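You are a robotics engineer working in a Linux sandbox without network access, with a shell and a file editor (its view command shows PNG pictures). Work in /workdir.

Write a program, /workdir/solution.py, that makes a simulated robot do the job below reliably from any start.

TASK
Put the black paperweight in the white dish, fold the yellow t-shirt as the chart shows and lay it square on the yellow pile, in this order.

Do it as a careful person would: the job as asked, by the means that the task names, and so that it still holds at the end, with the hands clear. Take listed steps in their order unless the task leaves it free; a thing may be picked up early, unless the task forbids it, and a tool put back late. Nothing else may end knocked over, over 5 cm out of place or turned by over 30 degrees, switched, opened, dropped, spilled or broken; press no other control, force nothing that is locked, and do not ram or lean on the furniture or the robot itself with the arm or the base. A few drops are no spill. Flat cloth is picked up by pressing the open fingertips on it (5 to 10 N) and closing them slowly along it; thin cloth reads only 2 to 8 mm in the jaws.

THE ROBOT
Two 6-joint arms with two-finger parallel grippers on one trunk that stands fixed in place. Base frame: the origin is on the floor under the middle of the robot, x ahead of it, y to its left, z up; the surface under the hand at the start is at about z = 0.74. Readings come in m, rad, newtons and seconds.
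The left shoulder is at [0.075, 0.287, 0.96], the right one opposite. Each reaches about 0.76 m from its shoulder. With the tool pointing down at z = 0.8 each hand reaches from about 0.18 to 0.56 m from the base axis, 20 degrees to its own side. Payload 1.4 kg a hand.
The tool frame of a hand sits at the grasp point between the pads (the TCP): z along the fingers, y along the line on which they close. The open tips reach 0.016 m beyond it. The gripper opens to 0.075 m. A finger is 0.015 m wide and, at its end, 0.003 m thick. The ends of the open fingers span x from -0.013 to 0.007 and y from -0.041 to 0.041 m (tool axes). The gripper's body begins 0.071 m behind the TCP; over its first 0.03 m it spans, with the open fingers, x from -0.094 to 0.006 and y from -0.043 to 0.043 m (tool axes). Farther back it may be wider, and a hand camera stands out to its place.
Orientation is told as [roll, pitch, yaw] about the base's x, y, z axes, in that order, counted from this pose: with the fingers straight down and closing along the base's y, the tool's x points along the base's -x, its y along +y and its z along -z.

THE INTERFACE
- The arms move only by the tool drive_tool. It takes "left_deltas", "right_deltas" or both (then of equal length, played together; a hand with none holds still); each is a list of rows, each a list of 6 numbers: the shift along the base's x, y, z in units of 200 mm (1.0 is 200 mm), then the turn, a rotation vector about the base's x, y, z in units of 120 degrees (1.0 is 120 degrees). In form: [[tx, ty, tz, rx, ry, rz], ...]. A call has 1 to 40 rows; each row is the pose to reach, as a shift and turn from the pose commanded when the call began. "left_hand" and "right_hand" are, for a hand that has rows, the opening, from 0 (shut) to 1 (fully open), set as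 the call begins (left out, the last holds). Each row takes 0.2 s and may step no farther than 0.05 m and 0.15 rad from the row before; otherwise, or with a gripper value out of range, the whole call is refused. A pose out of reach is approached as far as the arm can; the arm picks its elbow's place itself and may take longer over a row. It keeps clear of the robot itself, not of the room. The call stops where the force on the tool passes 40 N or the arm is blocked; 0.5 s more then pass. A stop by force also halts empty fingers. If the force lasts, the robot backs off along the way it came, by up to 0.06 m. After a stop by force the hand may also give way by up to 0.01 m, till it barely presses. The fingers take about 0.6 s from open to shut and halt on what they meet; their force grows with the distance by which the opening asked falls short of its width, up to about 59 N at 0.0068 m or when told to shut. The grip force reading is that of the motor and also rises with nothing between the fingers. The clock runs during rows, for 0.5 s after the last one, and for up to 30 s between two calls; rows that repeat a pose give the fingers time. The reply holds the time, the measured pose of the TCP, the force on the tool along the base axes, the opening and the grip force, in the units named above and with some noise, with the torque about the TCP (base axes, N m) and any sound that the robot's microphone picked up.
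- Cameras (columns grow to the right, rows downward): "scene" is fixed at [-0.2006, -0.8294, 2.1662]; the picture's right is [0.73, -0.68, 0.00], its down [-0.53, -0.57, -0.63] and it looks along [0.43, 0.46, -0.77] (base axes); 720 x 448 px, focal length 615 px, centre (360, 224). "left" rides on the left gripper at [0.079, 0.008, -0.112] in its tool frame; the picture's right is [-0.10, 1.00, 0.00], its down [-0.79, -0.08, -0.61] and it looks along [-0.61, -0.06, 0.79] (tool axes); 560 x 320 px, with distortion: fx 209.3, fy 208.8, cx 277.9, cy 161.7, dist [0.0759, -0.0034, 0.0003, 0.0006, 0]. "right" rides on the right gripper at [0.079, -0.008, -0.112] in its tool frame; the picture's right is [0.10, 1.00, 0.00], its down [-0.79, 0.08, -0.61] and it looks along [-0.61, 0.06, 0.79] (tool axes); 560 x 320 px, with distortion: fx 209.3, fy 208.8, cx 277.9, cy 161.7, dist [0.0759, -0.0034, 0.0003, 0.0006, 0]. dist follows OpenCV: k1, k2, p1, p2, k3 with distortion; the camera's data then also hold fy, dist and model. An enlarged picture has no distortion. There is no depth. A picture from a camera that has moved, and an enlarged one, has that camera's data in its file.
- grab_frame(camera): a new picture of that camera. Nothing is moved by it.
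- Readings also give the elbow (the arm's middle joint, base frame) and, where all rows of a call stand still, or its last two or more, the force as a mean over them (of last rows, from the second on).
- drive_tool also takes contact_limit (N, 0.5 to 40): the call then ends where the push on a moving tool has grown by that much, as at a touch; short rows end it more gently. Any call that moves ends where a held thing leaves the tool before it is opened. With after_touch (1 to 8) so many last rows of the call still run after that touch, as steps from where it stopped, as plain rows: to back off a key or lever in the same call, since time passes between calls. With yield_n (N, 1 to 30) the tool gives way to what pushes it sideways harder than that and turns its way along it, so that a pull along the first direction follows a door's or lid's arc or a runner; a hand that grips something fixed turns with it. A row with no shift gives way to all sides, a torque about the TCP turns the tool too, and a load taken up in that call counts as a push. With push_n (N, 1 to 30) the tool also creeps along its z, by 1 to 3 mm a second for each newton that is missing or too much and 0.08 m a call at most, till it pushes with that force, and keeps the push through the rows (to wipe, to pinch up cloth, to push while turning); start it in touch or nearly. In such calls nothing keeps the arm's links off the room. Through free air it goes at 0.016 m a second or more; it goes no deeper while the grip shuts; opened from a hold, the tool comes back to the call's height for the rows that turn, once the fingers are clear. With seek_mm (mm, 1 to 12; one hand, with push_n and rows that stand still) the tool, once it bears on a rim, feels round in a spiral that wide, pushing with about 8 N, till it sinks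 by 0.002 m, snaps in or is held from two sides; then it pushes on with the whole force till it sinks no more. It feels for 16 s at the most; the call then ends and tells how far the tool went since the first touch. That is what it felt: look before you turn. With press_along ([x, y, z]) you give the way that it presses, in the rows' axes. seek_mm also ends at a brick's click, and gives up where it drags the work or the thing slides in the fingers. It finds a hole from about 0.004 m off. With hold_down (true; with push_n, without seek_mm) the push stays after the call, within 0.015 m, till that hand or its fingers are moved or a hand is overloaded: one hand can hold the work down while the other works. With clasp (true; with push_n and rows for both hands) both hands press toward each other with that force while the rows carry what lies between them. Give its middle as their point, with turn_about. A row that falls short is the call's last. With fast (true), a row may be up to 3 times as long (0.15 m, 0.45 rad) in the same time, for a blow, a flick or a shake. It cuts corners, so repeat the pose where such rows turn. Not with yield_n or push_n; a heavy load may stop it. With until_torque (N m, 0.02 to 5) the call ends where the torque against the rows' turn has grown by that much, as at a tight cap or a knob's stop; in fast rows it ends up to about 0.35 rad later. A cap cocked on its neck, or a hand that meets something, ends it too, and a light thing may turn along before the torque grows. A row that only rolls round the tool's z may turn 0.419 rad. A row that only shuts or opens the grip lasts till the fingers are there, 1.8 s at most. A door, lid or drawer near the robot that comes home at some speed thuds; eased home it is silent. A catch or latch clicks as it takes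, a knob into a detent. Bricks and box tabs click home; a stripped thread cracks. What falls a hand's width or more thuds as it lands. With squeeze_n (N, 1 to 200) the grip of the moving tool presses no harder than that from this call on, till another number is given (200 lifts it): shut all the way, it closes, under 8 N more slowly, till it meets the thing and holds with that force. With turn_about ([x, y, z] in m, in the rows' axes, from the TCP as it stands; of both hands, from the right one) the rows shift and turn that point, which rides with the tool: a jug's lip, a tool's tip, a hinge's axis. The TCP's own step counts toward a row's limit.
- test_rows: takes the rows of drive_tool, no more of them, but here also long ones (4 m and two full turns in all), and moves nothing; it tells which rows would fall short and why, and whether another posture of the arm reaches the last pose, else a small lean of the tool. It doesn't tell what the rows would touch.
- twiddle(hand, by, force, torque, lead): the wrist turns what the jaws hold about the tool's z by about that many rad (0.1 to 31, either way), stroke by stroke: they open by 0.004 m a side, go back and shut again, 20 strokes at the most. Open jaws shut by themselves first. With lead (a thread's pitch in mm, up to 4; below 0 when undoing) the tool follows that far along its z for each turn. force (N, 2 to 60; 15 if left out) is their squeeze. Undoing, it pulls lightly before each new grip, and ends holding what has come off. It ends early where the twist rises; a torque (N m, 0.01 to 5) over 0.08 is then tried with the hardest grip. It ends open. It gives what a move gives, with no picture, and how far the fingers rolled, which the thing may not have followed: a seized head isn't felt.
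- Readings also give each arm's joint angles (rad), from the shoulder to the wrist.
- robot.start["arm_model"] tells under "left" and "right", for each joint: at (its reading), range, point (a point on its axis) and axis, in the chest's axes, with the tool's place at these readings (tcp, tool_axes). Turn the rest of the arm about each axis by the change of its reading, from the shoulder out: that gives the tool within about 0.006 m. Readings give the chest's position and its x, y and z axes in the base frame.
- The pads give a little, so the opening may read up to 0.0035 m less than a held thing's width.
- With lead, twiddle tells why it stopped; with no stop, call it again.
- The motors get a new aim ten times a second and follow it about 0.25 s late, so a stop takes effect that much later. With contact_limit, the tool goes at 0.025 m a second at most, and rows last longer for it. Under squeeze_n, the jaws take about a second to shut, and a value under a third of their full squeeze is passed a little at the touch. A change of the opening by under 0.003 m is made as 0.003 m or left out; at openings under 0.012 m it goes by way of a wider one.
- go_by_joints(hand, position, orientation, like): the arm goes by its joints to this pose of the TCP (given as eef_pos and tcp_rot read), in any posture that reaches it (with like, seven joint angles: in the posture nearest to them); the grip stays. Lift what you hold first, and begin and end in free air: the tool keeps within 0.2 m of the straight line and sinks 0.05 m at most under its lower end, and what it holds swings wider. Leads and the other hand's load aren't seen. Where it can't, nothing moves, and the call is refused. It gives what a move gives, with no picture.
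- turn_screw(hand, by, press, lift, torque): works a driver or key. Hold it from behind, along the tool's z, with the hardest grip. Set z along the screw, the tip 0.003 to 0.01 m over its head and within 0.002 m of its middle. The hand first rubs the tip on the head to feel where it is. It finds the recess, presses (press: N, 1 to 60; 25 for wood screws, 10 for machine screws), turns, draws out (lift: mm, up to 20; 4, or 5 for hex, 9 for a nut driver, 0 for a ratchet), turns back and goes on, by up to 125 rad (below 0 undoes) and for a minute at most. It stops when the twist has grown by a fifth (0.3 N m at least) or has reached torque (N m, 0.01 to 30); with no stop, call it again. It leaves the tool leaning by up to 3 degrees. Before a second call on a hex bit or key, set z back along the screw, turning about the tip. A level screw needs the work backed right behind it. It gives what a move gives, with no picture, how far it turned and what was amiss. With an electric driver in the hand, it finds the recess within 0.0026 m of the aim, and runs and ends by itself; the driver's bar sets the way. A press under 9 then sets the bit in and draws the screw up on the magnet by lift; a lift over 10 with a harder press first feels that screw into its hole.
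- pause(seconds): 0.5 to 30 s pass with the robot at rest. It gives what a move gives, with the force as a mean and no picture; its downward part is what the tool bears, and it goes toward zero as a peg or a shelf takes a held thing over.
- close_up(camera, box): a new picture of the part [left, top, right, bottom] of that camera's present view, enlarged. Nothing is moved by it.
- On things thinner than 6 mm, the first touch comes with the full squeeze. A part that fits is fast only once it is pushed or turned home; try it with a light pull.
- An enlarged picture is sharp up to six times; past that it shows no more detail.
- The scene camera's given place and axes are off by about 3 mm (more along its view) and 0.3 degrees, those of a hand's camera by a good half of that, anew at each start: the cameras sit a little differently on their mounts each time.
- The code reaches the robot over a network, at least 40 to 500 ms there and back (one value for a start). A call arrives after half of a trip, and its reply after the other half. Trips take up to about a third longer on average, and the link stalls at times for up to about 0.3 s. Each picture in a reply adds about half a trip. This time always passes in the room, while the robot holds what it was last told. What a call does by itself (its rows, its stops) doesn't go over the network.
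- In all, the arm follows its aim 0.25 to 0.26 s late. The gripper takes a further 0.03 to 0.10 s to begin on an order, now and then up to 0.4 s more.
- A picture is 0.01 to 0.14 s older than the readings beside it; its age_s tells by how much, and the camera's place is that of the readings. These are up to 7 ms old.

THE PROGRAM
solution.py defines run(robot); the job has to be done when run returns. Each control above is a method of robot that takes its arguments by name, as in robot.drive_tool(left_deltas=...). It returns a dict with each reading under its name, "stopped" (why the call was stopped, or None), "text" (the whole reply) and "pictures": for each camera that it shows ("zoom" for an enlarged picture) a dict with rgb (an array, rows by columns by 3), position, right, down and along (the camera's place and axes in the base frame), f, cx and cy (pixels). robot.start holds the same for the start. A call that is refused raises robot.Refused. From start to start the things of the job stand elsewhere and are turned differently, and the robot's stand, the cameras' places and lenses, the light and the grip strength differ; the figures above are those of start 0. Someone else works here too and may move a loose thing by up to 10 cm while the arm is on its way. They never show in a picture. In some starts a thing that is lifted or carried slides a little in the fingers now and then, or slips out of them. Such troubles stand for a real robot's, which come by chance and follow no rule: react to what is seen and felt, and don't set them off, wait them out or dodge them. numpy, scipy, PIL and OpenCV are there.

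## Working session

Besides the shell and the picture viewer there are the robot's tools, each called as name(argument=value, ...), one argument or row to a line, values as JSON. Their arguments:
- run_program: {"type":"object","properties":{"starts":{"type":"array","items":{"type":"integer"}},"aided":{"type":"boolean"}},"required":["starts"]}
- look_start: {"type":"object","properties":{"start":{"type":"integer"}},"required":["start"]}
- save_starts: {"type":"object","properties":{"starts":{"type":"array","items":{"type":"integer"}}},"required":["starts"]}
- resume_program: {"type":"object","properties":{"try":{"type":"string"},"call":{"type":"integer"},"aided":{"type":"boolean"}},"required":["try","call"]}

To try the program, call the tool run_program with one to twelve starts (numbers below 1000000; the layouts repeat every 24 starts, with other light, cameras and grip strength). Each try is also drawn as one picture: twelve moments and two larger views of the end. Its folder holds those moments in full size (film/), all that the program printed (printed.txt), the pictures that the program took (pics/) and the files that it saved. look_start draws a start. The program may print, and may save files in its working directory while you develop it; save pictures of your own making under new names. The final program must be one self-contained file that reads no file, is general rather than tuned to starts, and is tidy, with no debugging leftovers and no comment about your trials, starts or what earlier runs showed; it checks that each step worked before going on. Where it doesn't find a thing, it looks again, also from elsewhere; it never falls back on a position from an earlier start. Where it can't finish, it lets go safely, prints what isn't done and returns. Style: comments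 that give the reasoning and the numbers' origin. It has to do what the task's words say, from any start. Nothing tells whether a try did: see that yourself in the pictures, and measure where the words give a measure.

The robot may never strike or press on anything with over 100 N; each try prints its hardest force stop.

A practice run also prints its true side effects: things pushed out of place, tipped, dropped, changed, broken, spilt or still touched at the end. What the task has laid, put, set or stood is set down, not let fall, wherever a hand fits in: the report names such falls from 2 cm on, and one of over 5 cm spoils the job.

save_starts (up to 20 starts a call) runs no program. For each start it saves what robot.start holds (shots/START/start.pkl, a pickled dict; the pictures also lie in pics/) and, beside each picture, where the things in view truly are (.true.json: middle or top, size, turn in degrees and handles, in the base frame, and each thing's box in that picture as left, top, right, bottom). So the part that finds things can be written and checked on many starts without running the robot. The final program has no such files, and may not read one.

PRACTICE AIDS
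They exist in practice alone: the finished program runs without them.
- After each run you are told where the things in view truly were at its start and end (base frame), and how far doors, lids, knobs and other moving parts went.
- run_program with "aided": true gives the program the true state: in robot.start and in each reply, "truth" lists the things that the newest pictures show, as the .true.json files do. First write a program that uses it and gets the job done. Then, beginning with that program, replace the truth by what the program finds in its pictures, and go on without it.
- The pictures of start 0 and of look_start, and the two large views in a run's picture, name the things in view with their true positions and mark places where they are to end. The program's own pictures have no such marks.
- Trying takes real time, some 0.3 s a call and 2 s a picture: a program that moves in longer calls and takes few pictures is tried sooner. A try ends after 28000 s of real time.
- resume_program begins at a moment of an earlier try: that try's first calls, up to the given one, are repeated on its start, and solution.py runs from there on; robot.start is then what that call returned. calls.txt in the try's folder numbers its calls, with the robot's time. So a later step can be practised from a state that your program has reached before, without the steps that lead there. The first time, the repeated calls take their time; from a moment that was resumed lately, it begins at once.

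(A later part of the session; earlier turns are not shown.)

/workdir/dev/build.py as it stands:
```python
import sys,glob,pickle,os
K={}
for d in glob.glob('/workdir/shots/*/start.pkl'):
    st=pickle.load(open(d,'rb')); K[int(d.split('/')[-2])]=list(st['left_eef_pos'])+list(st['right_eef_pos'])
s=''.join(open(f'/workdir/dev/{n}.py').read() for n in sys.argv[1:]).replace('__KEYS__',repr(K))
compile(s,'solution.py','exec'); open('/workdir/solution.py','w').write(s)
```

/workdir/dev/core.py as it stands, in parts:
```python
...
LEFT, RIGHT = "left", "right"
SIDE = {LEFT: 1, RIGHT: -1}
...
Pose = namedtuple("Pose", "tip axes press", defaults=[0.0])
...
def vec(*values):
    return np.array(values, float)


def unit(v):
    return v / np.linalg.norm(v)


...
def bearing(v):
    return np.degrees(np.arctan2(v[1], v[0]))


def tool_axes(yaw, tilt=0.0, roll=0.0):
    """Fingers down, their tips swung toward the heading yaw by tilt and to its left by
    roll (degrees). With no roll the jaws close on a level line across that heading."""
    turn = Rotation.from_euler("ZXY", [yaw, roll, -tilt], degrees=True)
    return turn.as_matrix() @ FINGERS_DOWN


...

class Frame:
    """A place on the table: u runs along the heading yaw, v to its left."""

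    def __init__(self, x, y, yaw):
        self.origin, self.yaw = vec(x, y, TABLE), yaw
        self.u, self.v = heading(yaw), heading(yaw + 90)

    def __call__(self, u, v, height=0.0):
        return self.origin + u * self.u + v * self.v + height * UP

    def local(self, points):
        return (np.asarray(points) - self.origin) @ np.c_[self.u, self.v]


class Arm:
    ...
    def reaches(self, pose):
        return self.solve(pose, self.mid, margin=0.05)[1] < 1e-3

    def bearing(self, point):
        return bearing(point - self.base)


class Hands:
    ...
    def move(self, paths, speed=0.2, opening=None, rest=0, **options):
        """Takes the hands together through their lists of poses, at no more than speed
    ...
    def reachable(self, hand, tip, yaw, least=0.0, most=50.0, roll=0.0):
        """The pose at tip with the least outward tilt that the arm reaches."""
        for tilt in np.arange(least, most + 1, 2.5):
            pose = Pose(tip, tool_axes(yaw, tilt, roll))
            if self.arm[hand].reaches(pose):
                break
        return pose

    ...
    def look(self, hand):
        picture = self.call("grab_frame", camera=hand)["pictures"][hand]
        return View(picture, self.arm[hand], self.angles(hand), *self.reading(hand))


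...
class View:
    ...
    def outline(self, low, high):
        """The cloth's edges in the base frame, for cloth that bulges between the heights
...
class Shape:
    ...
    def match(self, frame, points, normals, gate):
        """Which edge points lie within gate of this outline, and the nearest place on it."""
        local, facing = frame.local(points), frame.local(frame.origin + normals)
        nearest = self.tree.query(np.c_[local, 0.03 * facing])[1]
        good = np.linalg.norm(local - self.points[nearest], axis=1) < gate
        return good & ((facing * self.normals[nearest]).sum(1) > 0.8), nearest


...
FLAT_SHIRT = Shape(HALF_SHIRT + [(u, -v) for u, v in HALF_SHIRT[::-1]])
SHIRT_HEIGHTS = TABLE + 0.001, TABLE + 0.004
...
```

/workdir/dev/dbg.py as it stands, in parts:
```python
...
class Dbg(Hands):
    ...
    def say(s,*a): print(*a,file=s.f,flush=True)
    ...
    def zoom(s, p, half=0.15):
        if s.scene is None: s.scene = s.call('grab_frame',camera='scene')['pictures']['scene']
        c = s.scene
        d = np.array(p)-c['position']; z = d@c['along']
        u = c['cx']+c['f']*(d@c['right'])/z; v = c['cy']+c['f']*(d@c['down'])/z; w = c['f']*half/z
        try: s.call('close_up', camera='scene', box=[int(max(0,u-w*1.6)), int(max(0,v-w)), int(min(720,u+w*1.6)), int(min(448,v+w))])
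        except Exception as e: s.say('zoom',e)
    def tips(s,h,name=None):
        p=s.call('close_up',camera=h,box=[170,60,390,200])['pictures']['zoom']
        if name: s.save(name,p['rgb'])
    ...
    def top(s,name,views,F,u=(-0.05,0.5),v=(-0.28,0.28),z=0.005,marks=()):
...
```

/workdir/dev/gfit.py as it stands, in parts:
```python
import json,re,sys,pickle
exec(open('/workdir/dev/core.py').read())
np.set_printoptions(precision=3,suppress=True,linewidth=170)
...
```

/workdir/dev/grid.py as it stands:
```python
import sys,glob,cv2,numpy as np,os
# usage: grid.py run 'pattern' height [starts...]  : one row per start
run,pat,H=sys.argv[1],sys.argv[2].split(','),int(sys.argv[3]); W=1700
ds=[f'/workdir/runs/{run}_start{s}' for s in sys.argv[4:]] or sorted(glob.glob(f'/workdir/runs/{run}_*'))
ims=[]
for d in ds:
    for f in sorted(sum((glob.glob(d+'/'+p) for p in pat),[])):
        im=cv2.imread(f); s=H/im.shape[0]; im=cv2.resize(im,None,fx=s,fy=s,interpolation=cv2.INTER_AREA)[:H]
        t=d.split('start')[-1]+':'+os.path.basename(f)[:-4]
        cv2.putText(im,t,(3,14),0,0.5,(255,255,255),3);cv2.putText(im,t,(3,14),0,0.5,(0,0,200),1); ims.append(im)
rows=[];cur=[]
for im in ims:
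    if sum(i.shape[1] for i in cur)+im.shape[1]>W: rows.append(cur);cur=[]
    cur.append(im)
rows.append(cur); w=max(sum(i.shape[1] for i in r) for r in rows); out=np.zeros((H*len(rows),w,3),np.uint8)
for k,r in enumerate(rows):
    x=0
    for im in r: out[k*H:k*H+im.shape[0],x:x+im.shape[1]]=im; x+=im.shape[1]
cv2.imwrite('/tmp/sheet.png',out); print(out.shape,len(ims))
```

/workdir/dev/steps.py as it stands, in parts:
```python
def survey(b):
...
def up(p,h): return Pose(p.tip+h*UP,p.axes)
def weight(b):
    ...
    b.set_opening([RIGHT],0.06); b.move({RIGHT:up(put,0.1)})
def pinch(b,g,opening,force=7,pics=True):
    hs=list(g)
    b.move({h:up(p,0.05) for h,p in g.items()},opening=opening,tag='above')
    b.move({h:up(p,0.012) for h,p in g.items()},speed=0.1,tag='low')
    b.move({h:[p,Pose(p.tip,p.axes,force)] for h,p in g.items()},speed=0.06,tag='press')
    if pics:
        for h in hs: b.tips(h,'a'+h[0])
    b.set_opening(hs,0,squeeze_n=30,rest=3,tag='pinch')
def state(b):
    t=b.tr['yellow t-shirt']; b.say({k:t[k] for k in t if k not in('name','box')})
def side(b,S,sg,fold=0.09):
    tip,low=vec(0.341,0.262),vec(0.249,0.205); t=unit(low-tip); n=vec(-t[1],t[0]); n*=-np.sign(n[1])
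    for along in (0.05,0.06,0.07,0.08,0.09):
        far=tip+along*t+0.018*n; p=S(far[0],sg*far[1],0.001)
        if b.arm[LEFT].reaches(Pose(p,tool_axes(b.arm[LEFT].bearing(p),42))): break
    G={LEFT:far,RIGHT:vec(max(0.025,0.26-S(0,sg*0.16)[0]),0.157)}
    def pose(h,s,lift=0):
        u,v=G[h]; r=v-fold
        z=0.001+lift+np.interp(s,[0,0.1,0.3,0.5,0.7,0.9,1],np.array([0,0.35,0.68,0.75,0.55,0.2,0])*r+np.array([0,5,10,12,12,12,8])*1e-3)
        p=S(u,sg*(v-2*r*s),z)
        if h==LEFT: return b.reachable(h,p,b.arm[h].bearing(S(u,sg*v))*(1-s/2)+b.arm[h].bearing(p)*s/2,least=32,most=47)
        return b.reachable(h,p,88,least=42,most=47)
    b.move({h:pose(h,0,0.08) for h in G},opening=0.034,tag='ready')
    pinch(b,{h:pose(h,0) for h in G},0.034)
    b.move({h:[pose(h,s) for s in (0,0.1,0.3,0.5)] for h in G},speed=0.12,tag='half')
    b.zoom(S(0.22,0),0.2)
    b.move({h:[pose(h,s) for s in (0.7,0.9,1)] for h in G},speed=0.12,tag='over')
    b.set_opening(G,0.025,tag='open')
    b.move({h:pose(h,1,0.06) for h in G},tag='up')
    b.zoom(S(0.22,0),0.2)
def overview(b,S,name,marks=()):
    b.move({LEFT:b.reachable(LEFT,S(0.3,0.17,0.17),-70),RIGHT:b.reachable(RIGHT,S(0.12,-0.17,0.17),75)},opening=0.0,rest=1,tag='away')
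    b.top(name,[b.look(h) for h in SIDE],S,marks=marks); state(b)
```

View /tmp/sheet.png

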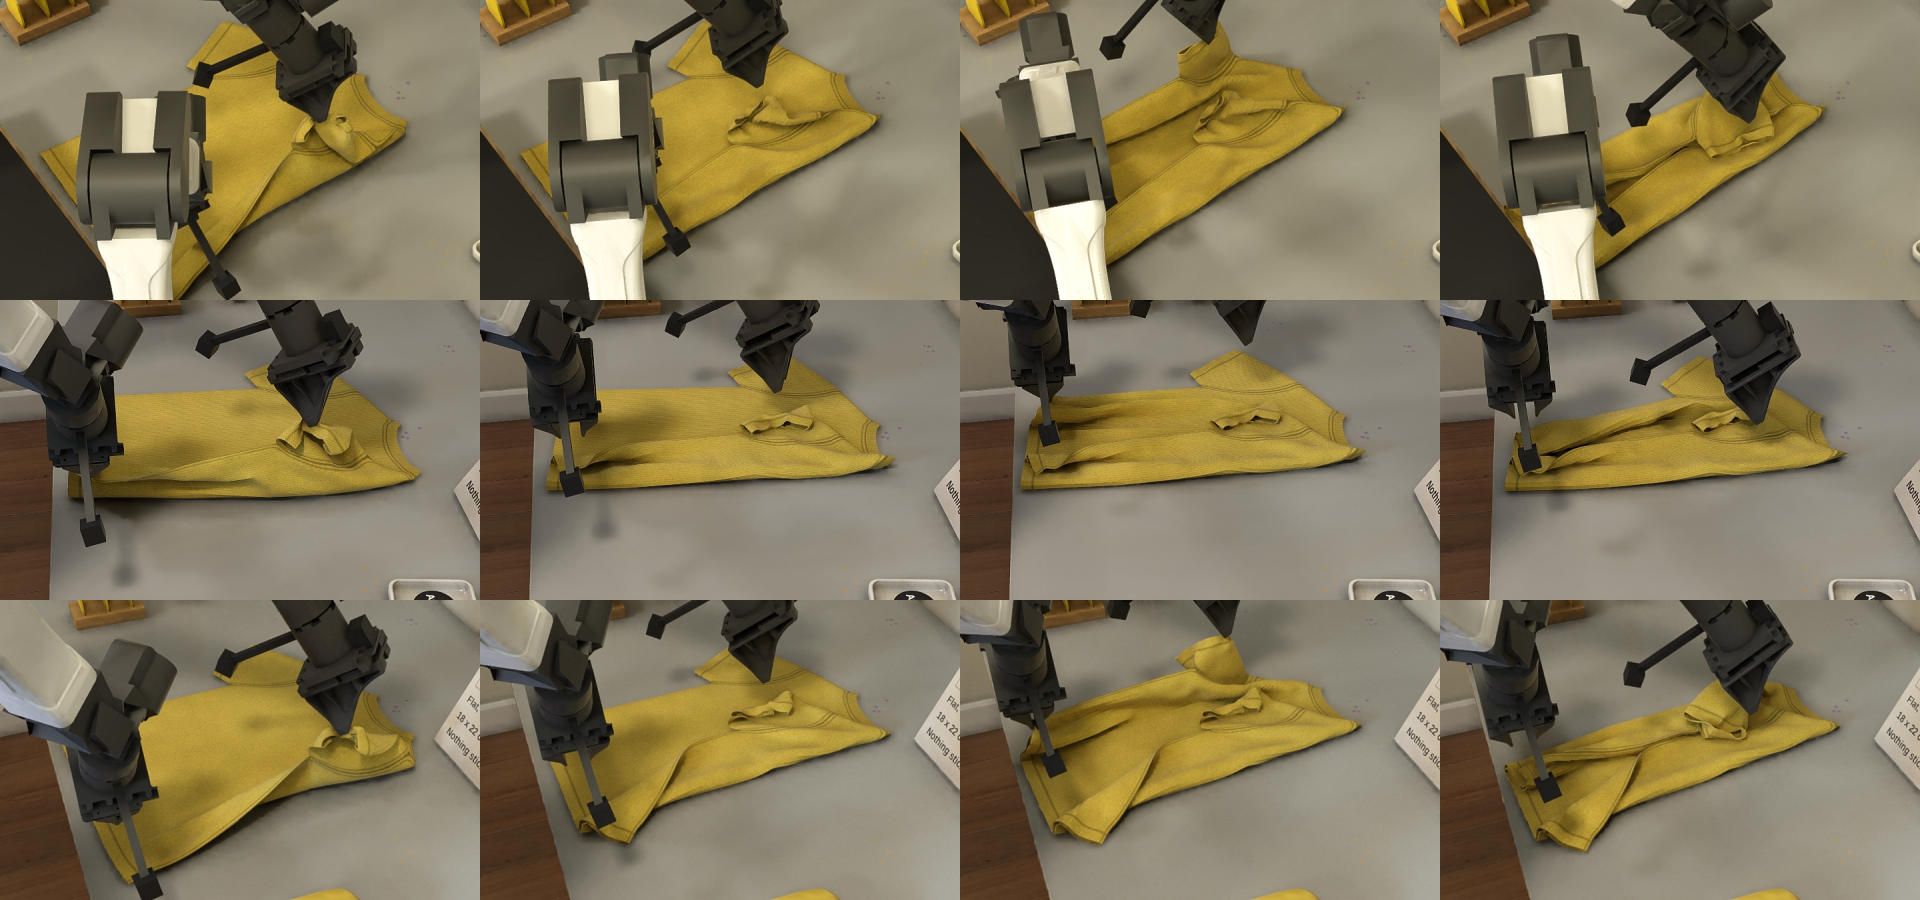

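```bash
cd /workdir; python3 - <<'E'
s=open('dev/core.py').read()
s+='''

def refit(shape, frame, views, near, gates=(0.03, 0.015, 0.006, 0.004), heights=SHIRT_HEIGHTS):
    """Moves the frame until the part of the shape for which near(u, v) holds lies on the
    edges seen. Returns the new frame and the share of that part that was found."""
    points, normals, pixel = map(np.concatenate, zip(*(view.outline(*heights) for view in views)))
    wanted = near(*shape.points.T)
    pivot = shape.points[wanted].mean(0)
    start = frame

    def placed(x):
        turned = Frame(0, 0, start.yaw + x[2])
        return Frame(*(start(*pivot) - turned(*pivot))[:2] + x[:2], turned.yaw)

    x = np.zeros(3)
    for gate in gates:
        good, nearest = shape.match(placed(x), points, normals, gate + pixel)
        good &= wanted[nearest]

        def misfit(x):
            off = ((placed(x).local(points[good]) - shape.points[nearest[good]]) * shape.normals[nearest[good]]).sum(1)
            # A part is seldom more than 0.02 m and 10 degrees from where it was.
            return np.r_[off / (4 * np.hypot(pixel[good], 0.001)) / (1 + (3 * off / gate) ** 2) ** 0.25,
                         x / [0.02, 0.02, 10]]

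        x = least_squares(misfit, x, x_scale=[0.01, 0.01, 5], max_nfev=5).x
    if not good.any():
        return frame, 0.0
    found = cKDTree(placed(x).local(points[good])).query(shape.points[wanted])[0] < 0.006
    return placed(x), found.mean()
'''
s=s.replace('''class Frame:''','''def touching(point, axes):
    """The pose in which the lowest corner of the fingers' ends is at the point."""
    return Pose(point + axes[:, 0] * 0.008 * np.clip(axes[2, 0] / 0.15, -1, 1), axes)


class Frame:''')
open('dev/core.py','w').write(s)
s=open('dev/steps.py').read()
a=s.index('def pinch('); 
s=s[:a]+'''def state(b):
    t=b.tr['yellow t-shirt']; b.say({k:t[k] for k in ('own_corners','neck','top_z','corners') if k in t})
def reach(b,h,p,yaw,least,most=47):
    return touching(p,b.reachable(h,p,yaw,least,most).axes)
def pinch(b,g,opening,slide,force=6):
    hs=list(g)
    b.move({h:up(p,0.012) for h,p in g.items()},opening=opening,speed=0.12,tag='low')
    b.move({h:[p,Pose(p.tip,p.axes,force)] for h,p in g.items()},speed=0.06,tag='press')
    if b.pics:
        for h in hs: b.tips(h,'a'+h[0])
    b.move({h:Pose(p.tip+0.5*slide[h],p.axes,force) for h,p in g.items()},opening=opening/2,speed=0.05,squeeze_n=30)
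    b.move({h:Pose(p.tip+slide[h],p.axes,force) for h,p in g.items()},opening=0,speed=0.05,rest=2,tag='pinch')
def look_all(b,S):
    g={LEFT:b.reachable(LEFT,S(0.3,0.1,0.2),-75),RIGHT:b.reachable(RIGHT,S(0.15,-0.1,0.2),80)}
    b.move(g,opening=0.075,rest=1,tag='away'); return [b.look(h) for h in SIDE]
def shift(b,S):
    by=vec(max(0,0.237-min(S(0,0.16)[0],S(0,-0.16)[0])),np.clip(S(0.2,0)[1],0.125,0.15)-S(0.2,0)[1],0)
    b.say('shift',by)
    if np.linalg.norm(by)<0.012: return S
    p=S(0.235,0,0.002)+0.12*unit(by); yaw=b.arm[LEFT].bearing(p)
    ax=b.reachable(LEFT,p+by,yaw,10).axes; a=touching(p,ax); c=touching(p+by,ax)
    b.move({LEFT:up(a,0.05)},opening=0.075); b.move({LEFT:[up(a,0.01),Pose(a.tip,ax,4)]},speed=0.08,tag='press')
    b.move({LEFT:Pose(c.tip,ax,4)},speed=0.06,tag='drag'); b.move({LEFT:up(c,0.05)})
    S=Frame(*(S.origin+by)[:2],S.yaw)
    views=look_all(b,S); S,n=refit(FLAT_SHIRT,S,views,lambda u,v:u>-1,(0.05,0.03,0.015,0.006)); b.say('shifted',S.origin,S.yaw,n); state(b)
    b.top('flat',views,S,marks=[FLAT_SHIRT.corners])
    return S
def side(b,S,sg,fold=0.092):
    P=b.P; op=P['op']
    tip,low=vec(0.341,0.262),vec(0.249,0.205); t=unit(low-tip); n=vec(-t[1],t[0]); n*=-np.sign(n[1]); m=vec(1,sg)
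    for along in np.arange(P['along'],0.09,0.01):
        far=tip+along*t+P['inside']*n; p=S(*far*m,0.001)
        if b.arm[LEFT].reaches(Pose(p,tool_axes(S.yaw+sg*32,42))): break
    near=vec(max(op/2+0.006,0.255-S(0,sg*0.16)[0]),0.158)
    def grips(A,B): return {LEFT:reach(b,LEFT,A(*far*m,0.001),A.yaw+sg*32,32),RIGHT:reach(b,RIGHT,B(*near*m,0.001),B.yaw+90,40)}
    b.move({h:up(p,0.07) for h,p in grips(S,S).items()},opening=0.075,rest=1,tag='hover')
    views=[b.look(h) for h in SIDE]
    S,n0=refit(FLAT_SHIRT,S,views,lambda u,v:(sg*v>-0.02)&((u<0.24)|(sg*v<0.17)))
    A,n1=refit(FLAT_SHIRT,S,views[:1],lambda u,v:(sg*v>0.172))
    B,n2=refit(FLAT_SHIRT,S,views[1:],lambda u,v:(sg*v>0.06)&(u<0.12))
    b.say('refit',S.origin,S.yaw,np.round([n0,n1,n2],2),'along',along,'far',(A(*far*m)-S(*far*m))[:2],A.yaw-S.yaw,'near',(B(*near*m)-S(*near*m))[:2],B.yaw-S.yaw)
    if b.pics: b.top('hover',views,S,marks=[S.local(np.array([F(*c) for c in FLAT_SHIRT.corners])) for F in (A,B)])
    g=grips(A,B); slide={LEFT:(A(*n*m)-A.origin)*op/2,RIGHT:B.u*op/2}
    pinch(b,g,op,slide)
    G={LEFT:far+n*op/2,RIGHT:near+vec(op/2,0)}; first={h:S.local(F(*G[h]*m))*m for h,F in ((LEFT,A),(RIGHT,B))}
    def pose(h,s,lift=0,on=0):
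        u,v=G[h]; r=v-fold; last=vec(u,v-2*r+P['slack'][h==RIGHT]); w=first[h]+s*(last-first[h])+on*n*[-1,1]
        z=0.001+lift+np.interp(s,[0,0.1,0.3,0.5,0.7,0.9,1],np.array([0,0.3,0.6,0.68,0.52,0.2,0])*r*P['arc']+np.array([0,4,8,10,10,10,10+(sg>0)*4*(h==LEFT)])*1e-3)
        p=S(*w*m,z)
        if h==LEFT: return reach(b,h,p,S.yaw+sg*32*(1-2*s),32)
        return reach(b,h,p,S.yaw+90,40)
    b.move({h:[pose(h,s) for s in (0,0.1,0.3,0.5)] for h in G},speed=0.12,tag='half')
    b.zoom(S(0.22,0),0.2)
    b.move({h:[pose(h,s) for s in (0.7,0.9,1)] for h in G},speed=0.12,tag='over')
    b.move({h:pose(h,1,on=P['on']*(h==LEFT)) for h in G},opening=0.025,speed=0.06,tag='open')
    b.move({h:pose(h,1,0.06,on=P['on']*(h==LEFT)) for h in G},tag='up')
    b.zoom(S(0.22,0),0.2)
    return S
def overview(b,S,name,marks=()):
    b.move({LEFT:b.reachable(LEFT,S(0.36,0.05,0.22),-80),RIGHT:b.reachable(RIGHT,S(0.1,-0.05,0.22),85)},opening=0.075,rest=1,tag='away')
    b.top(name,[b.look(h) for h in SIDE],S,marks=marks,v=(-0.16,0.16)); state(b)
'''
open('dev/steps.py','w').write(s)
E
cat > dev/e10.py <<'E'

def run(robot):
    b=Dbg(robot); b.pics=True
    b.P=dict(op=0.03,along=0.02,inside=0.016,slack=(0.01,0.005),arc=1.0,on=0.035)
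    b.P.update({5:{},24:dict(on=0),27:dict(along=0.05),1:{},7:dict(op=0.026,inside=0.014),2:dict(arc=0.7,on=0.05)}.get(b.start,{}))
    S=survey(b); weight(b)
    b.move({RIGHT:b.reachable(RIGHT,vec(0.3,S.origin[1]-0.25,0.88),85,30)})
    S=shift(b,S)
    b.move({LEFT:b.reachable(LEFT,S(0.3,0.05,0.12),-25,30),RIGHT:b.reachable(RIGHT,vec(0.3,S.origin[1]-0.2,0.86),85,30)},tag='ready')
    M=[[(0,0.09),(0.43,0.09),(0.43,-0.09),(0,-0.09)]]
    S=side(b,S,-1)
    b.move({LEFT:b.reachable(LEFT,S(0.3,0.24,0.1),10,30)})
    S=side(b,S,1)
    b.move({RIGHT:b.reachable(RIGHT,S(0.1,-0.12,0.15),85,20)})
    overview(b,S,'top',M)
E
python3 dev/build.py core dbg steps e10
```

```text
(no output)
```

run_program(
  starts=[5,24,27,1,7,2],
  aided=true,
)

```text
start 5: the program ran to its end; ended at 73 s after 56 calls; force stops 0; side effects: none; picture: runs/015_start5/film.png
truly, at the start (base frame, m): black paperweight middle [0.389, -0.257, 0.794], turned -89.0 degrees; tee dish top [0.652, -0.187, 0.744], turned -100.0 degrees; yellow t-shirt middle [0.512, 0.146, 0.742], its own corners (two of the hem, then the upper outer ends) [[0.28, -0.02, 0.742], [0.281, 0.313, 0.742], [0.628, 0.398, 0.743], [0.626, -0.107, 0.743]], the middle of its top edge [0.715, 0.145, 0.742], 100% lying open; folded yellow t-shirt middle [0.407, -0.259, 0.771], turned -88.0 degrees; folded yellow t-shirt middle [0.405, -0.255, 0.75], turned -90.0 degrees
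truly, at the end (base frame, m): black paperweight middle [0.647, -0.185, 0.756], turned -87.0 degrees; tee dish top [0.652, -0.184, 0.744], turned -101.0 degrees; yellow t-shirt middle [0.509, 0.159, 0.749], its own corners (two of the hem, then the upper outer ends) [[0.303, 0.113, 0.758], [0.312, 0.182, 0.758], [0.631, 0.127, 0.759], [0.589, 0.158, 0.757]], the middle of its top edge [0.706, 0.152, 0.742], 49% lying open; white dish middle [0.652, -0.184, 0.748], turned -101.0 degrees; folding chart middle [0.836, -0.196, 0.873], turned -92.0 degrees; cup divider middle [0.359, 0.58, 0.778], turned -90.0 degrees; cup divider middle [0.399, 0.58, 0.778], turned -90.0 degrees; divider block middle [0.4, 0.58, 0.75], turned -90.0 degrees; cup divider middle [0.439, 0.58, 0.778], turned -90.0 degrees; folded yellow t-shirt middle [0.407, -0.259, 0.771], turned -88.0 degrees; folded yellow t-shirt middle [0.405, -0.255, 0.75], turned -90.0 degrees

start 24: the program ran to its end; ended at 85 s after 56 calls; force stops 0; side effects: none; picture: runs/015_start24/film.png
truly, at the start (base frame, m): black paperweight middle [0.394, -0.251, 0.794], turned -94.0 degrees; tee dish top [0.63, -0.291, 0.744], turned -110.0 degrees; yellow t-shirt middle [0.498, 0.137, 0.742], its own corners (two of the hem, then the upper outer ends) [[0.277, -0.042, 0.742], [0.257, 0.29, 0.742], [0.598, 0.396, 0.743], [0.627, -0.108, 0.743]], the middle of its top edge [0.701, 0.149, 0.742], 100% lying open; folded yellow t-shirt middle [0.411, -0.255, 0.771], turned -92.0 degrees; folded yellow t-shirt middle [0.41, -0.254, 0.75], turned -95.0 degrees; white dish middle [0.63, -0.291, 0.748], turned -110.0 degrees
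truly, at the end (base frame, m): black paperweight middle [0.624, -0.288, 0.756], turned -101.0 degrees; tee dish top [0.63, -0.291, 0.744], turned -110.0 degrees; yellow t-shirt middle [0.499, 0.135, 0.747], its own corners (two of the hem, then the upper outer ends) [[0.29, 0.104, 0.754], [0.292, 0.145, 0.754], [0.62, 0.093, 0.756], [0.597, 0.183, 0.755]], the middle of its top edge [0.698, 0.146, 0.742], 53% lying open; folded yellow t-shirt middle [0.406, -0.256, 0.771], turned -93.0 degrees; cup divider middle [0.439, 0.58, 0.778], turned -90.0 degrees; folded yellow t-shirt middle [0.409, -0.255, 0.75], turned -95.0 degrees; cup divider middle [0.399, 0.58, 0.778], turned -90.0 degrees; divider block middle [0.4, 0.58, 0.75], turned -90.0 degrees; cup divider middle [0.359, 0.58, 0.778], turned -90.0 degrees; blank panel middle [0.56, 0.64, 0.818], turned -90.0 degrees; panel rest middle [0.56, 0.64, 0.757], turned -90.0 degrees

start 27: the program ran to its end; ended at 92 s after 63 calls; force stops 0; side effects: none; picture: runs/015_start27/film.png
truly, at the start (base frame, m): black paperweight middle [0.343, -0.277, 0.794], turned -95.0 degrees; tee dish top [0.623, -0.18, 0.744], turned -86.0 degrees; yellow t-shirt middle [0.441, 0.171, 0.742], its own corners (two of the hem, then the upper outer ends) [[0.206, 0.01, 0.742], [0.214, 0.342, 0.742], [0.562, 0.42, 0.743], [0.55, -0.084, 0.743]], the middle of its top edge [0.644, 0.166, 0.742], 100% lying open; folded yellow t-shirt middle [0.36, -0.282, 0.771], turned -94.0 degrees; folded yellow t-shirt middle [0.359, -0.282, 0.75], turned -96.0 degrees; tote lid middle [0.495, -0.725, 0.886], turned 180.0 degrees; storage tote middle [0.495, -0.725, 0.737], turned 180.0 degrees
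truly, at the end (base frame, m): black paperweight middle [0.62, -0.179, 0.756], turned -88.0 degrees; tee dish top [0.625, -0.182, 0.744], turned -86.0 degrees; yellow t-shirt middle [0.454, 0.153, 0.747], its own corners (two of the hem, then the upper outer ends) [[0.256, 0.128, 0.769], [0.259, 0.198, 0.758], [0.573, 0.103, 0.766], [0.568, 0.205, 0.746]], the middle of its top edge [0.649, 0.136, 0.742], 48% lying open; cup divider middle [0.389, 0.58, 0.778], turned -90.0 degrees; white dish middle [0.625, -0.182, 0.748], turned -86.0 degrees; folded yellow t-shirt middle [0.361, -0.281, 0.771], turned -94.0 degrees; blank panel middle [0.51, 0.64, 0.818], turned -90.0 degrees; folded yellow t-shirt middle [0.359, -0.281, 0.75], turned -96.0 degrees; cup divider middle [0.349, 0.58, 0.778], turned -90.0 degrees

start 1: the program ran to its end; ended at 88 s after 63 calls; force stops 0; side effects: none; picture: runs/015_start1/film.png
truly, at the start (base frame, m): black paperweight middle [0.3, -0.251, 0.794], turned -91.0 degrees; tee dish top [0.535, -0.192, 0.744], turned -72.0 degrees; yellow t-shirt middle [0.426, 0.14, 0.742], its own corners (two of the hem, then the upper outer ends) [[0.195, -0.027, 0.742], [0.195, 0.306, 0.742], [0.541, 0.392, 0.743], [0.541, -0.113, 0.743]], the middle of its top edge [0.629, 0.14, 0.742], 100% lying open; folded yellow t-shirt middle [0.318, -0.255, 0.771], turned -90.0 degrees; folded yellow t-shirt middle [0.316, -0.252, 0.75], turned -92.0 degrees; white dish middle [0.535, -0.192, 0.748], turned -72.0 degrees
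truly, at the end (base frame, m): black paperweight middle [0.533, -0.189, 0.756], turned -88.0 degrees; tee dish top [0.535, -0.192, 0.744], turned -72.0 degrees; yellow t-shirt middle [0.429, 0.149, 0.749], its own corners (two of the hem, then the upper outer ends) [[0.235, 0.083, 0.759], [0.226, 0.165, 0.753], [0.548, 0.089, 0.754], [0.546, 0.181, 0.759]], the middle of its top edge [0.617, 0.161, 0.742], 44% lying open; folded yellow t-shirt middle [0.318, -0.255, 0.771], turned -90.0 degrees; folded yellow t-shirt middle [0.316, -0.252, 0.75], turned -92.0 degrees; white dish middle [0.535, -0.192, 0.748], turned -72.0 degrees

start 7: the program ran to its end; ended at 98 s after 63 calls; force stops 0; side effects: none; picture: runs/015_start7/film.png
truly, at the start (base frame, m): black paperweight middle [0.301, -0.292, 0.794], turned -91.0 degrees; tee dish top [0.532, -0.391, 0.744], turned -77.0 degrees; yellow t-shirt middle [0.406, 0.029, 0.742], its own corners (two of the hem, then the upper outer ends) [[0.179, -0.143, 0.742], [0.17, 0.189, 0.742], [0.514, 0.284, 0.743], [0.527, -0.22, 0.743]], the middle of its top edge [0.609, 0.034, 0.742], 100% lying open; folded yellow t-shirt middle [0.319, -0.296, 0.771], turned -90.0 degrees; folded yellow t-shirt middle [0.317, -0.293, 0.75], turned -93.0 degrees; white dish middle [0.532, -0.391, 0.748], turned -77.0 degrees
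truly, at the end (base frame, m): black paperweight middle [0.527, -0.385, 0.756], turned -110.0 degrees; tee dish top [0.532, -0.391, 0.744], turned -77.0 degrees; yellow t-shirt middle [0.475, 0.128, 0.747], its own corners (two of the hem, then the upper outer ends) [[0.255, 0.029, 0.747], [0.24, 0.209, 0.747], [0.573, 0.084, 0.763], [0.571, 0.187, 0.757]], the middle of its top edge [0.677, 0.142, 0.742], 59% lying open; blank panel middle [0.46, 0.54, 0.818], turned -90.0 degrees; cup divider middle [0.339, 0.48, 0.778], turned -90.0 degrees; panel rest middle [0.46, 0.54, 0.757], turned -90.0 degrees; cup divider middle [0.299, 0.48, 0.778], turned -90.0 degrees; divider block middle [0.3, 0.48, 0.75], turned -90.0 degrees; cup divider middle [0.259, 0.48, 0.778], turned -90.0 degrees; folded yellow t-shirt middle [0.319, -0.296, 0.771], turned -90.0 degrees; folded yellow t-shirt middle [0.317, -0.293, 0.75], turned -93.0 degrees

start 2: the program ran to its end; ended at 95 s after 63 calls; force stops 0; side effects: none; picture: runs/015_start2/film.png
truly, at the start (base frame, m): black paperweight middle [0.296, -0.272, 0.794], turned -87.0 degrees; tee dish top [0.536, -0.19, 0.744], turned -103.0 degrees; yellow t-shirt middle [0.41, 0.156, 0.742], its own corners (two of the hem, then the upper outer ends) [[0.175, -0.005, 0.742], [0.183, 0.328, 0.742], [0.531, 0.405, 0.743], [0.519, -0.099, 0.743]], the middle of its top edge [0.613, 0.151, 0.742], 100% lying open; folded yellow t-shirt middle [0.314, -0.274, 0.771], turned -86.0 degrees; tote lid middle [0.445, -0.725, 0.886], turned 180.0 degrees; folded yellow t-shirt middle [0.315, -0.269, 0.75], turned -89.0 degrees; storage tote middle [0.445, -0.725, 0.737], turned 180.0 degrees; white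 dish middle [0.536, -0.19, 0.748], turned -103.0 degrees
truly, at the end (base frame, m): black paperweight middle [0.306, -0.269, 0.794], turned -89.0 degrees; yellow t-shirt middle [0.46, 0.12, 0.747], its own corners (two of the hem, then the upper outer ends) [[0.272, 0.101, 0.756], [0.267, 0.204, 0.76], [0.582, 0.09, 0.753], [0.544, -0.089, 0.741]], the middle of its top edge [0.646, 0.117, 0.742], 61% lying open; white dish middle [0.548, -0.168, 0.748], turned -107.0 degrees; cup divider middle [0.339, 0.58, 0.778], turned -90.0 degrees; blank panel middle [0.46, 0.64, 0.818], turned -90.0 degrees; folded yellow t-shirt middle [0.314, -0.274, 0.771], turned -86.0 degrees; panel rest middle [0.46, 0.64, 0.757], turned -90.0 degrees; folded yellow t-shirt middle [0.315, -0.269, 0.75], turned -89.0 degrees; cup divider middle [0.299, 0.58, 0.778], turned -90.0 degrees; divider block middle [0.3, 0.58, 0.75], turned -90.0 degrees
```

```bash
cd /workdir; for s in 5 24 27 1 7 2; do echo == $s; grep -E '!!|pinch|refit|shift|top_z' runs/015_start$s/log.txt | cut -c1-175; done; sed -i 's/W=1700/W=1900/' dev/grid.py; python3 dev/grid.py 015 '*top.png' 500
```

```text
== 5
shift [0. 0. 0.]
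refit [0.2804 0.1503 0.74  ] -0.4742240459299708 [0.6  0.13 1.  ] along 0.049999999999999996 far [0.0009 0.0014] 0.23451077854471122 near [0.0001 0.0001] -0.05419562174695525
[30] pinch    t=43 w=94 l [ 0.592 -0.071  0.75 ] e=[-8 -8  4] 1d F=[ 0 -1  5] o=2.8 | r [0.308 0.005 0.749] e=[-7  7  2] 2d F=[-2 -1  8] o=2.2
refit [0.2981 0.156  0.74  ] 2.8709345442813214 [0.64 0.76 0.84] along 0.02 far [ 0.0145 -0.0156] -2.0467619402796045 near [-0.0001  0.002 ] -1.422856519159353
   !![45] stopped in row 1 (right hand): the arm was blocked; the commanded pose is now the measured one
   !![46] stopped in row 8 (right hand): the arm was blocked; the commanded pose is now the measured one
[46] pinch    t=63 w=241 l [0.648 0.395 0.749] e=[0 0 0] 0d F=[2 0 3] o=3.1 | r [0.318 0.333 0.755] e=[0 0 0] 0d F=[-1 -2  2] o=2.2
   !![51] right hand out of reach, approached as far as the arm can: row 2 (row 2: the arm would meet the other arm; short by 0.012 m and 0.0 rad)
   !![53] right hand out of reach, approached as far as the arm can: row 1 (row 1: the arm would meet the other arm; short by 0.039 m and 0.087 rad)
   !![54] right hand out of reach, approached as far as the arm can: row 1 (row 1: the arm would meet the other arm; short by 0.043 m and 0.087 rad)
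{'own_corners': [[0.303, 0.113, 0.758], [0.312, 0.182, 0.758], [0.631, 0.127, 0.759], [0.589, 0.158, 0.757]], 'neck': [0.706, 0.152, 0.742], 'top_z': 0.786, 'corners': [[0.292
== 24
shift [0. 0. 0.]
refit [0.2699 0.127  0.74  ] 2.6263079839659524 [0.85 0.94 1.  ] along 0.03 far [ 0.0018 -0.0068] 0.6389133267787748 near [ 0.0001 -0.0003] 0.3041904113035767
[30] pinch    t=51 w=115 l [ 0.616 -0.101  0.751] e=[ -2 -14   4] 3d F=[ 1 -3  6] o=2.7 | r [ 0.302 -0.024  0.745] e=[-10  -1  -1] 2d F=[-4  0 11] o=2.0
refit [0.2708 0.1257 0.74  ] 2.665185738125415 [0.6  0.66 0.76] along 0.02 far [ 0.0006 -0.0067] 0.34350434469952607 near [-0.0022  0.0016] -1.1158968774395406
[46] pinch    t=71 w=267 l [0.604 0.368 0.744] e=[-3  4 -1] 1d F=[-3  1  8] o=3.1 | r [0.293 0.297 0.752] e=[-4  5  6] 1d F=[-3 -5  8] o=2.7
{'own_corners': [[0.29, 0.104, 0.754], [0.292, 0.145, 0.754], [0.62, 0.093, 0.756], [0.597, 0.183, 0.755]], 'neck': [0.698, 0.146, 0.742], 'top_z': 0.769, 'corners': [[0.274, 
== 27
shift [ 0.0308 -0.0213  0.    ]
shifted [0.2455 0.1545 0.74  ] -0.5865969956833818 0.8428405122235157
{'own_corners': [[0.243, -0.009, 0.742], [0.247, 0.322, 0.742], [0.591, 0.404, 0.742], [0.586, -0.099, 0.741]], 'neck': [0.678, 0.152, 0.742], 'top_z': 0.748, 'corners': [[0.2
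refit [0.2469 0.1618 0.74  ] -1.267689732858202 [0.81 0.81 1.  ] along 0.05 far [ 0.0018 -0.0003] 0.0912051448998481 near [-0.0007 -0.0003] 0.2222012888037952
[37] pinch    t=60 w=140 l [ 0.558 -0.066  0.747] e=[-6 -8  2] 1d F=[ 2 -2  5] o=3.1 | r [0.273 0.013 0.748] e=[-5  5  2] 2d F=[-2  0  7] o=2.7
refit [0.2391 0.1724 0.74  ] -3.1859496279700465 [0.76 0.8  0.97] along 0.05 far [-0.0009 -0.0072] 0.06139308337431881 near [-0.0017 -0.0017] 1.6711391327500422
   !![53] stopped in row 3 (right hand): the arm was blocked; the commanded pose is now the measured one
[53] pinch    t=79 w=307 l [0.564 0.37  0.746] e=[0 0 0] 0d F=[-1 -1  5] o=3.1 | r [0.28  0.339 0.753] e=[0 0 0] 0d F=[0 0 2] o=3.1
{'own_corners': [[0.256, 0.128, 0.769], [0.259, 0.198, 0.758], [0.573, 0.103, 0.766], [0.568, 0.205, 0.746]], 'neck': [0.649, 0.136, 0.742], 'top_z': 0.775, 'corners': [[0.632
== 1
shift [0.0421 0.     0.    ]
shifted [0.2156 0.1366 0.74  ] -0.2931345372794075 0.47264260768335276
{'own_corners': [[0.213, -0.027, 0.742], [0.218, 0.305, 0.742], [0.565, 0.376, 0.742], [0.564, -0.087, 0.741]], 'neck': [0.602, 0.153, 0.742], 'top_z': 0.769, 'corners': [[0.2
refit [0.2129 0.1433 0.74  ] -0.5566150348052464 [0.63 0.35 1.  ] along 0.02 far [ 0.0004 -0.0035] 9.911848704136988 near [-0.0002  0.0001] -0.25190508466536043
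[37] pinch    t=57 w=157 l [ 0.556 -0.093  0.746] e=[ 0 -3  1] 1d F=[ 0 -2  5] o=2.3 | r [ 0.263 -0.003  0.749] e=[-3  6  3] 2d F=[-3 -1  9] o=3.3
refit [0.2038 0.1442 0.74  ] 0.6639042446713762 [0.52 0.67 0.73] along 0.02 far [ 0.0107 -0.0169] -7.304890607415803 near [-0.     -0.0004] 0.6650548414471577
[53] pinch    t=76 w=292 l [0.55  0.363 0.743] e=[-6  5 -2] 2d F=[-2  1  6] o=3.3 | r [0.251 0.313 0.751] e=[-6  5  5] 1d F=[-4 -6  9] o=2.6
{'own_corners': [[0.235, 0.083, 0.759], [0.226, 0.165, 0.753], [0.548, 0.089, 0.754], [0.546, 0.181, 0.759]], 'neck': [0.617, 0.161, 0.742], 'top_z': 0.778, 'corners': [[0.209
== 7
shift [0.0667 0.0967 0.    ]
shifted [0.2427 0.1135 0.74  ] 1.7915933358264278 0.819557625145518
{'own_corners': [[0.252, -0.056, 0.742], [0.24, 0.276, 0.742], [0.583, 0.375, 0.742], [0.597, -0.13, 0.742]], 'neck': [0.677, 0.125, 0.742], 'top_z': 0.748, 'corners': [[0.252
refit [0.255  0.1156 0.74  ] 1.7016736301598243 [0.47 0.89 0.81] along 0.03 far [-0.0052 -0.0085] 0.13343054576052382 near [-0.0142 -0.0003] -0.018818821726713342
[37] pinch    t=64 w=158 l [ 0.59  -0.118  0.752] e=[-1 -9  6] 1d F=[-4  2  7] o=2.3 | r [ 0.272 -0.03   0.749] e=[-6  6  3] 2d F=[-3 -2 11] o=0.0
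refit [0.2407 0.1203 0.74  ] 3.1662791400433514 [0.65 0.63 0.78] along 0.02 far [ 0.0046 -0.0084] -1.3842957841874115 near [-0.0052  0.001 ] -0.7373624272560901
[53] pinch    t=84 w=293 l [0.572 0.369 0.748] e=[-3  7  3] 1d F=[-5  1  9] o=2.0 | r [0.252 0.285 0.753] e=[-6 -2  7] 1d F=[-4 -9 12] o=0.0
{'own_corners': [[0.255, 0.029, 0.747], [0.24, 0.209, 0.747], [0.573, 0.084, 0.763], [0.571, 0.187, 0.757]], 'neck': [0.677, 0.142, 0.742], 'top_z': 0.765, 'corners': [[0.259,
== 2
   !![16] stopped in row 4 (right hand): the held thing left the tool; the commanded pose is now the measured one
shift [ 0.0621 -0.0064  0.    ]
shifted [0.2474 0.1583 0.74  ] -3.043402087135777 0.7869615832363213
{'own_corners': [[0.241, -0.012, 0.742], [0.252, 0.317, 0.742], [0.601, 0.391, 0.742], [0.576, -0.108, 0.741]], 'neck': [0.678, 0.135, 0.742], 'top_z': 0.753, 'corners': [[0.5
refit [0.2519 0.1579 0.74  ] -2.6347856696879495 [0.67 0.69 1.  ] along 0.02 far [-0.0007 -0.0104] -0.5530647402708988 near [-0.     -0.0002] 0.34939025646023714
[37] pinch    t=61 w=155 l [ 0.584 -0.107  0.752] e=[ -2 -10   6] 3d F=[ 3 -4  6] o=0.0 | r [0.279 0.01  0.748] e=[-2  6  2] 2d F=[-4  0  9] o=2.5
   !![38] stopped in row 7 (left hand): the held thing left the tool; the commanded pose is now the measured one
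refit [0.2494 0.1829 0.74  ] -3.3878740885914036 [0.56 0.67 0.9 ] along 0.02 far [-0.0061 -0.0177] -3.227035634683168 near [-0.0036 -0.0015] 2.8834846196502424
   !![53] stopped in row 3 (right hand): the arm was blocked; the commanded pose is now the measured one
[53] pinch    t=81 w=315 l [0.601 0.381 0.748] e=[0 0 0] 0d F=[0 0 2] o=3.2 | r [0.288 0.354 0.762] e=[0 0 0] 0d F=[1 3 1] o=2.2
{'own_corners': [[0.272, 0.101, 0.756], [0.267, 0.204, 0.76], [0.582, 0.09, 0.753], [0.544, -0.089, 0.741]], 'neck': [0.646, 0.117, 0.742], 'top_z': 0.77, 'corners': [[0.538, 
(1000, 1746, 3) 6
```

View /tmp/sheet.png

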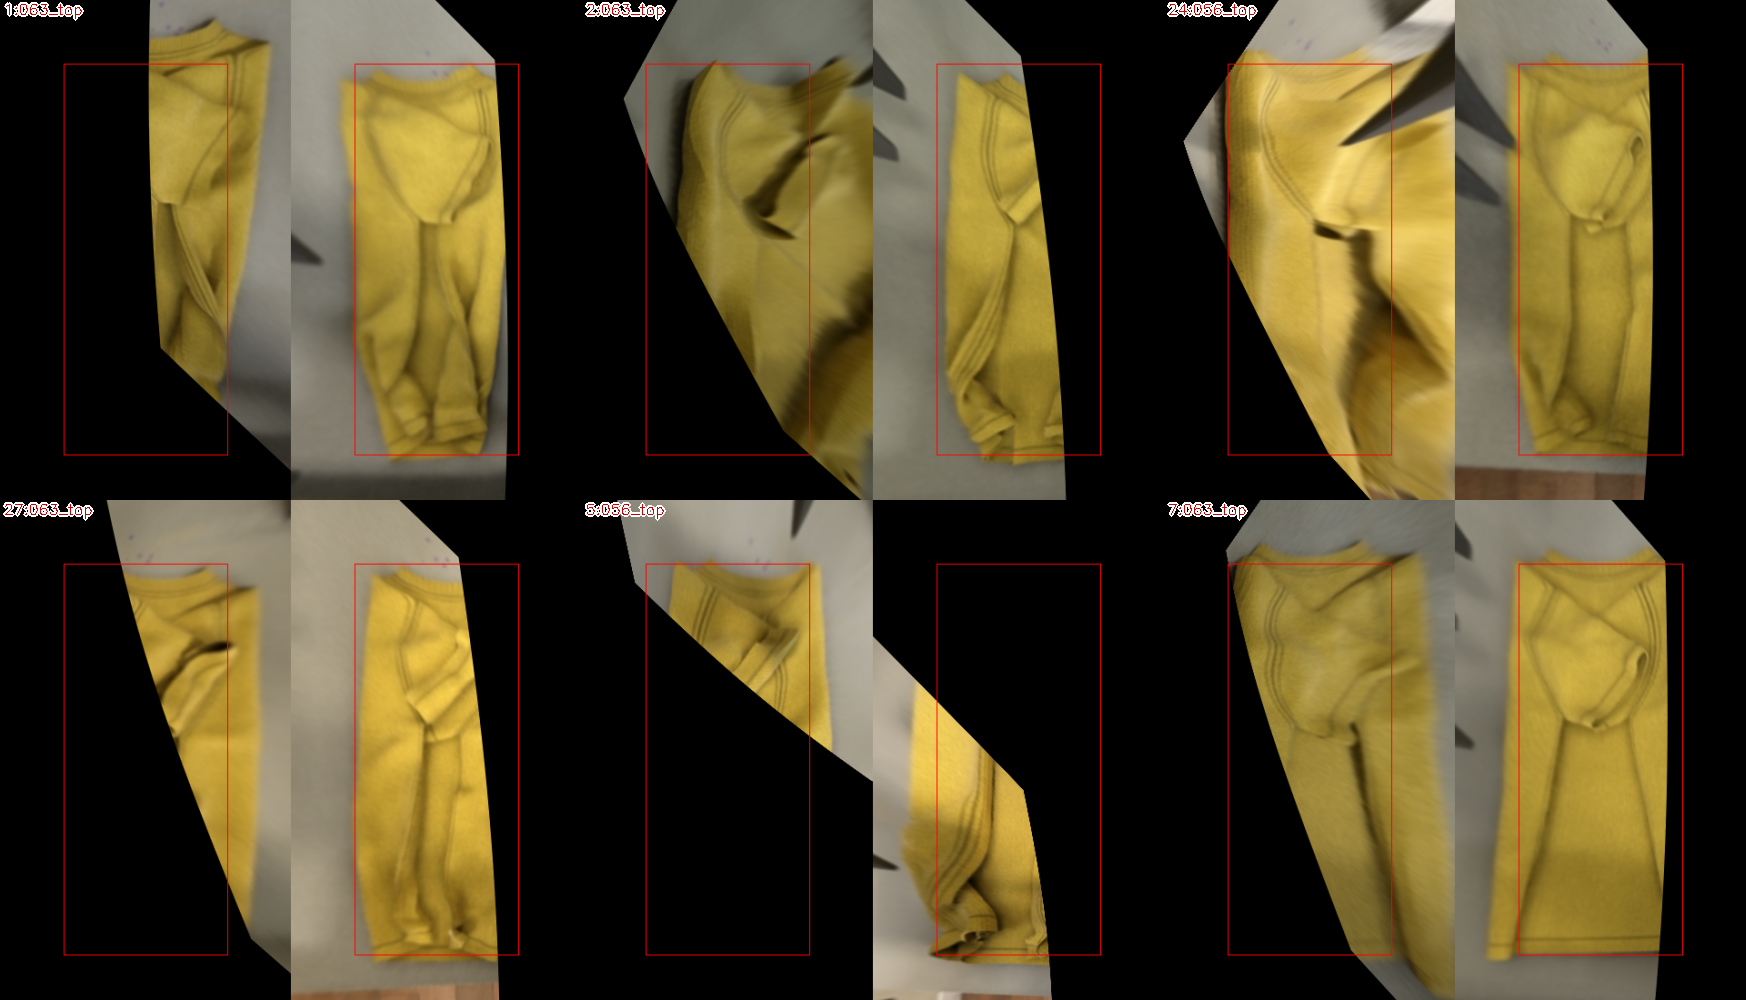

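```bash
cd /workdir; python3 dev/grid.py 015 '*hover.png,*flat.png' 300 7 1 5
```

```text
(900, 1833, 3) 8
```

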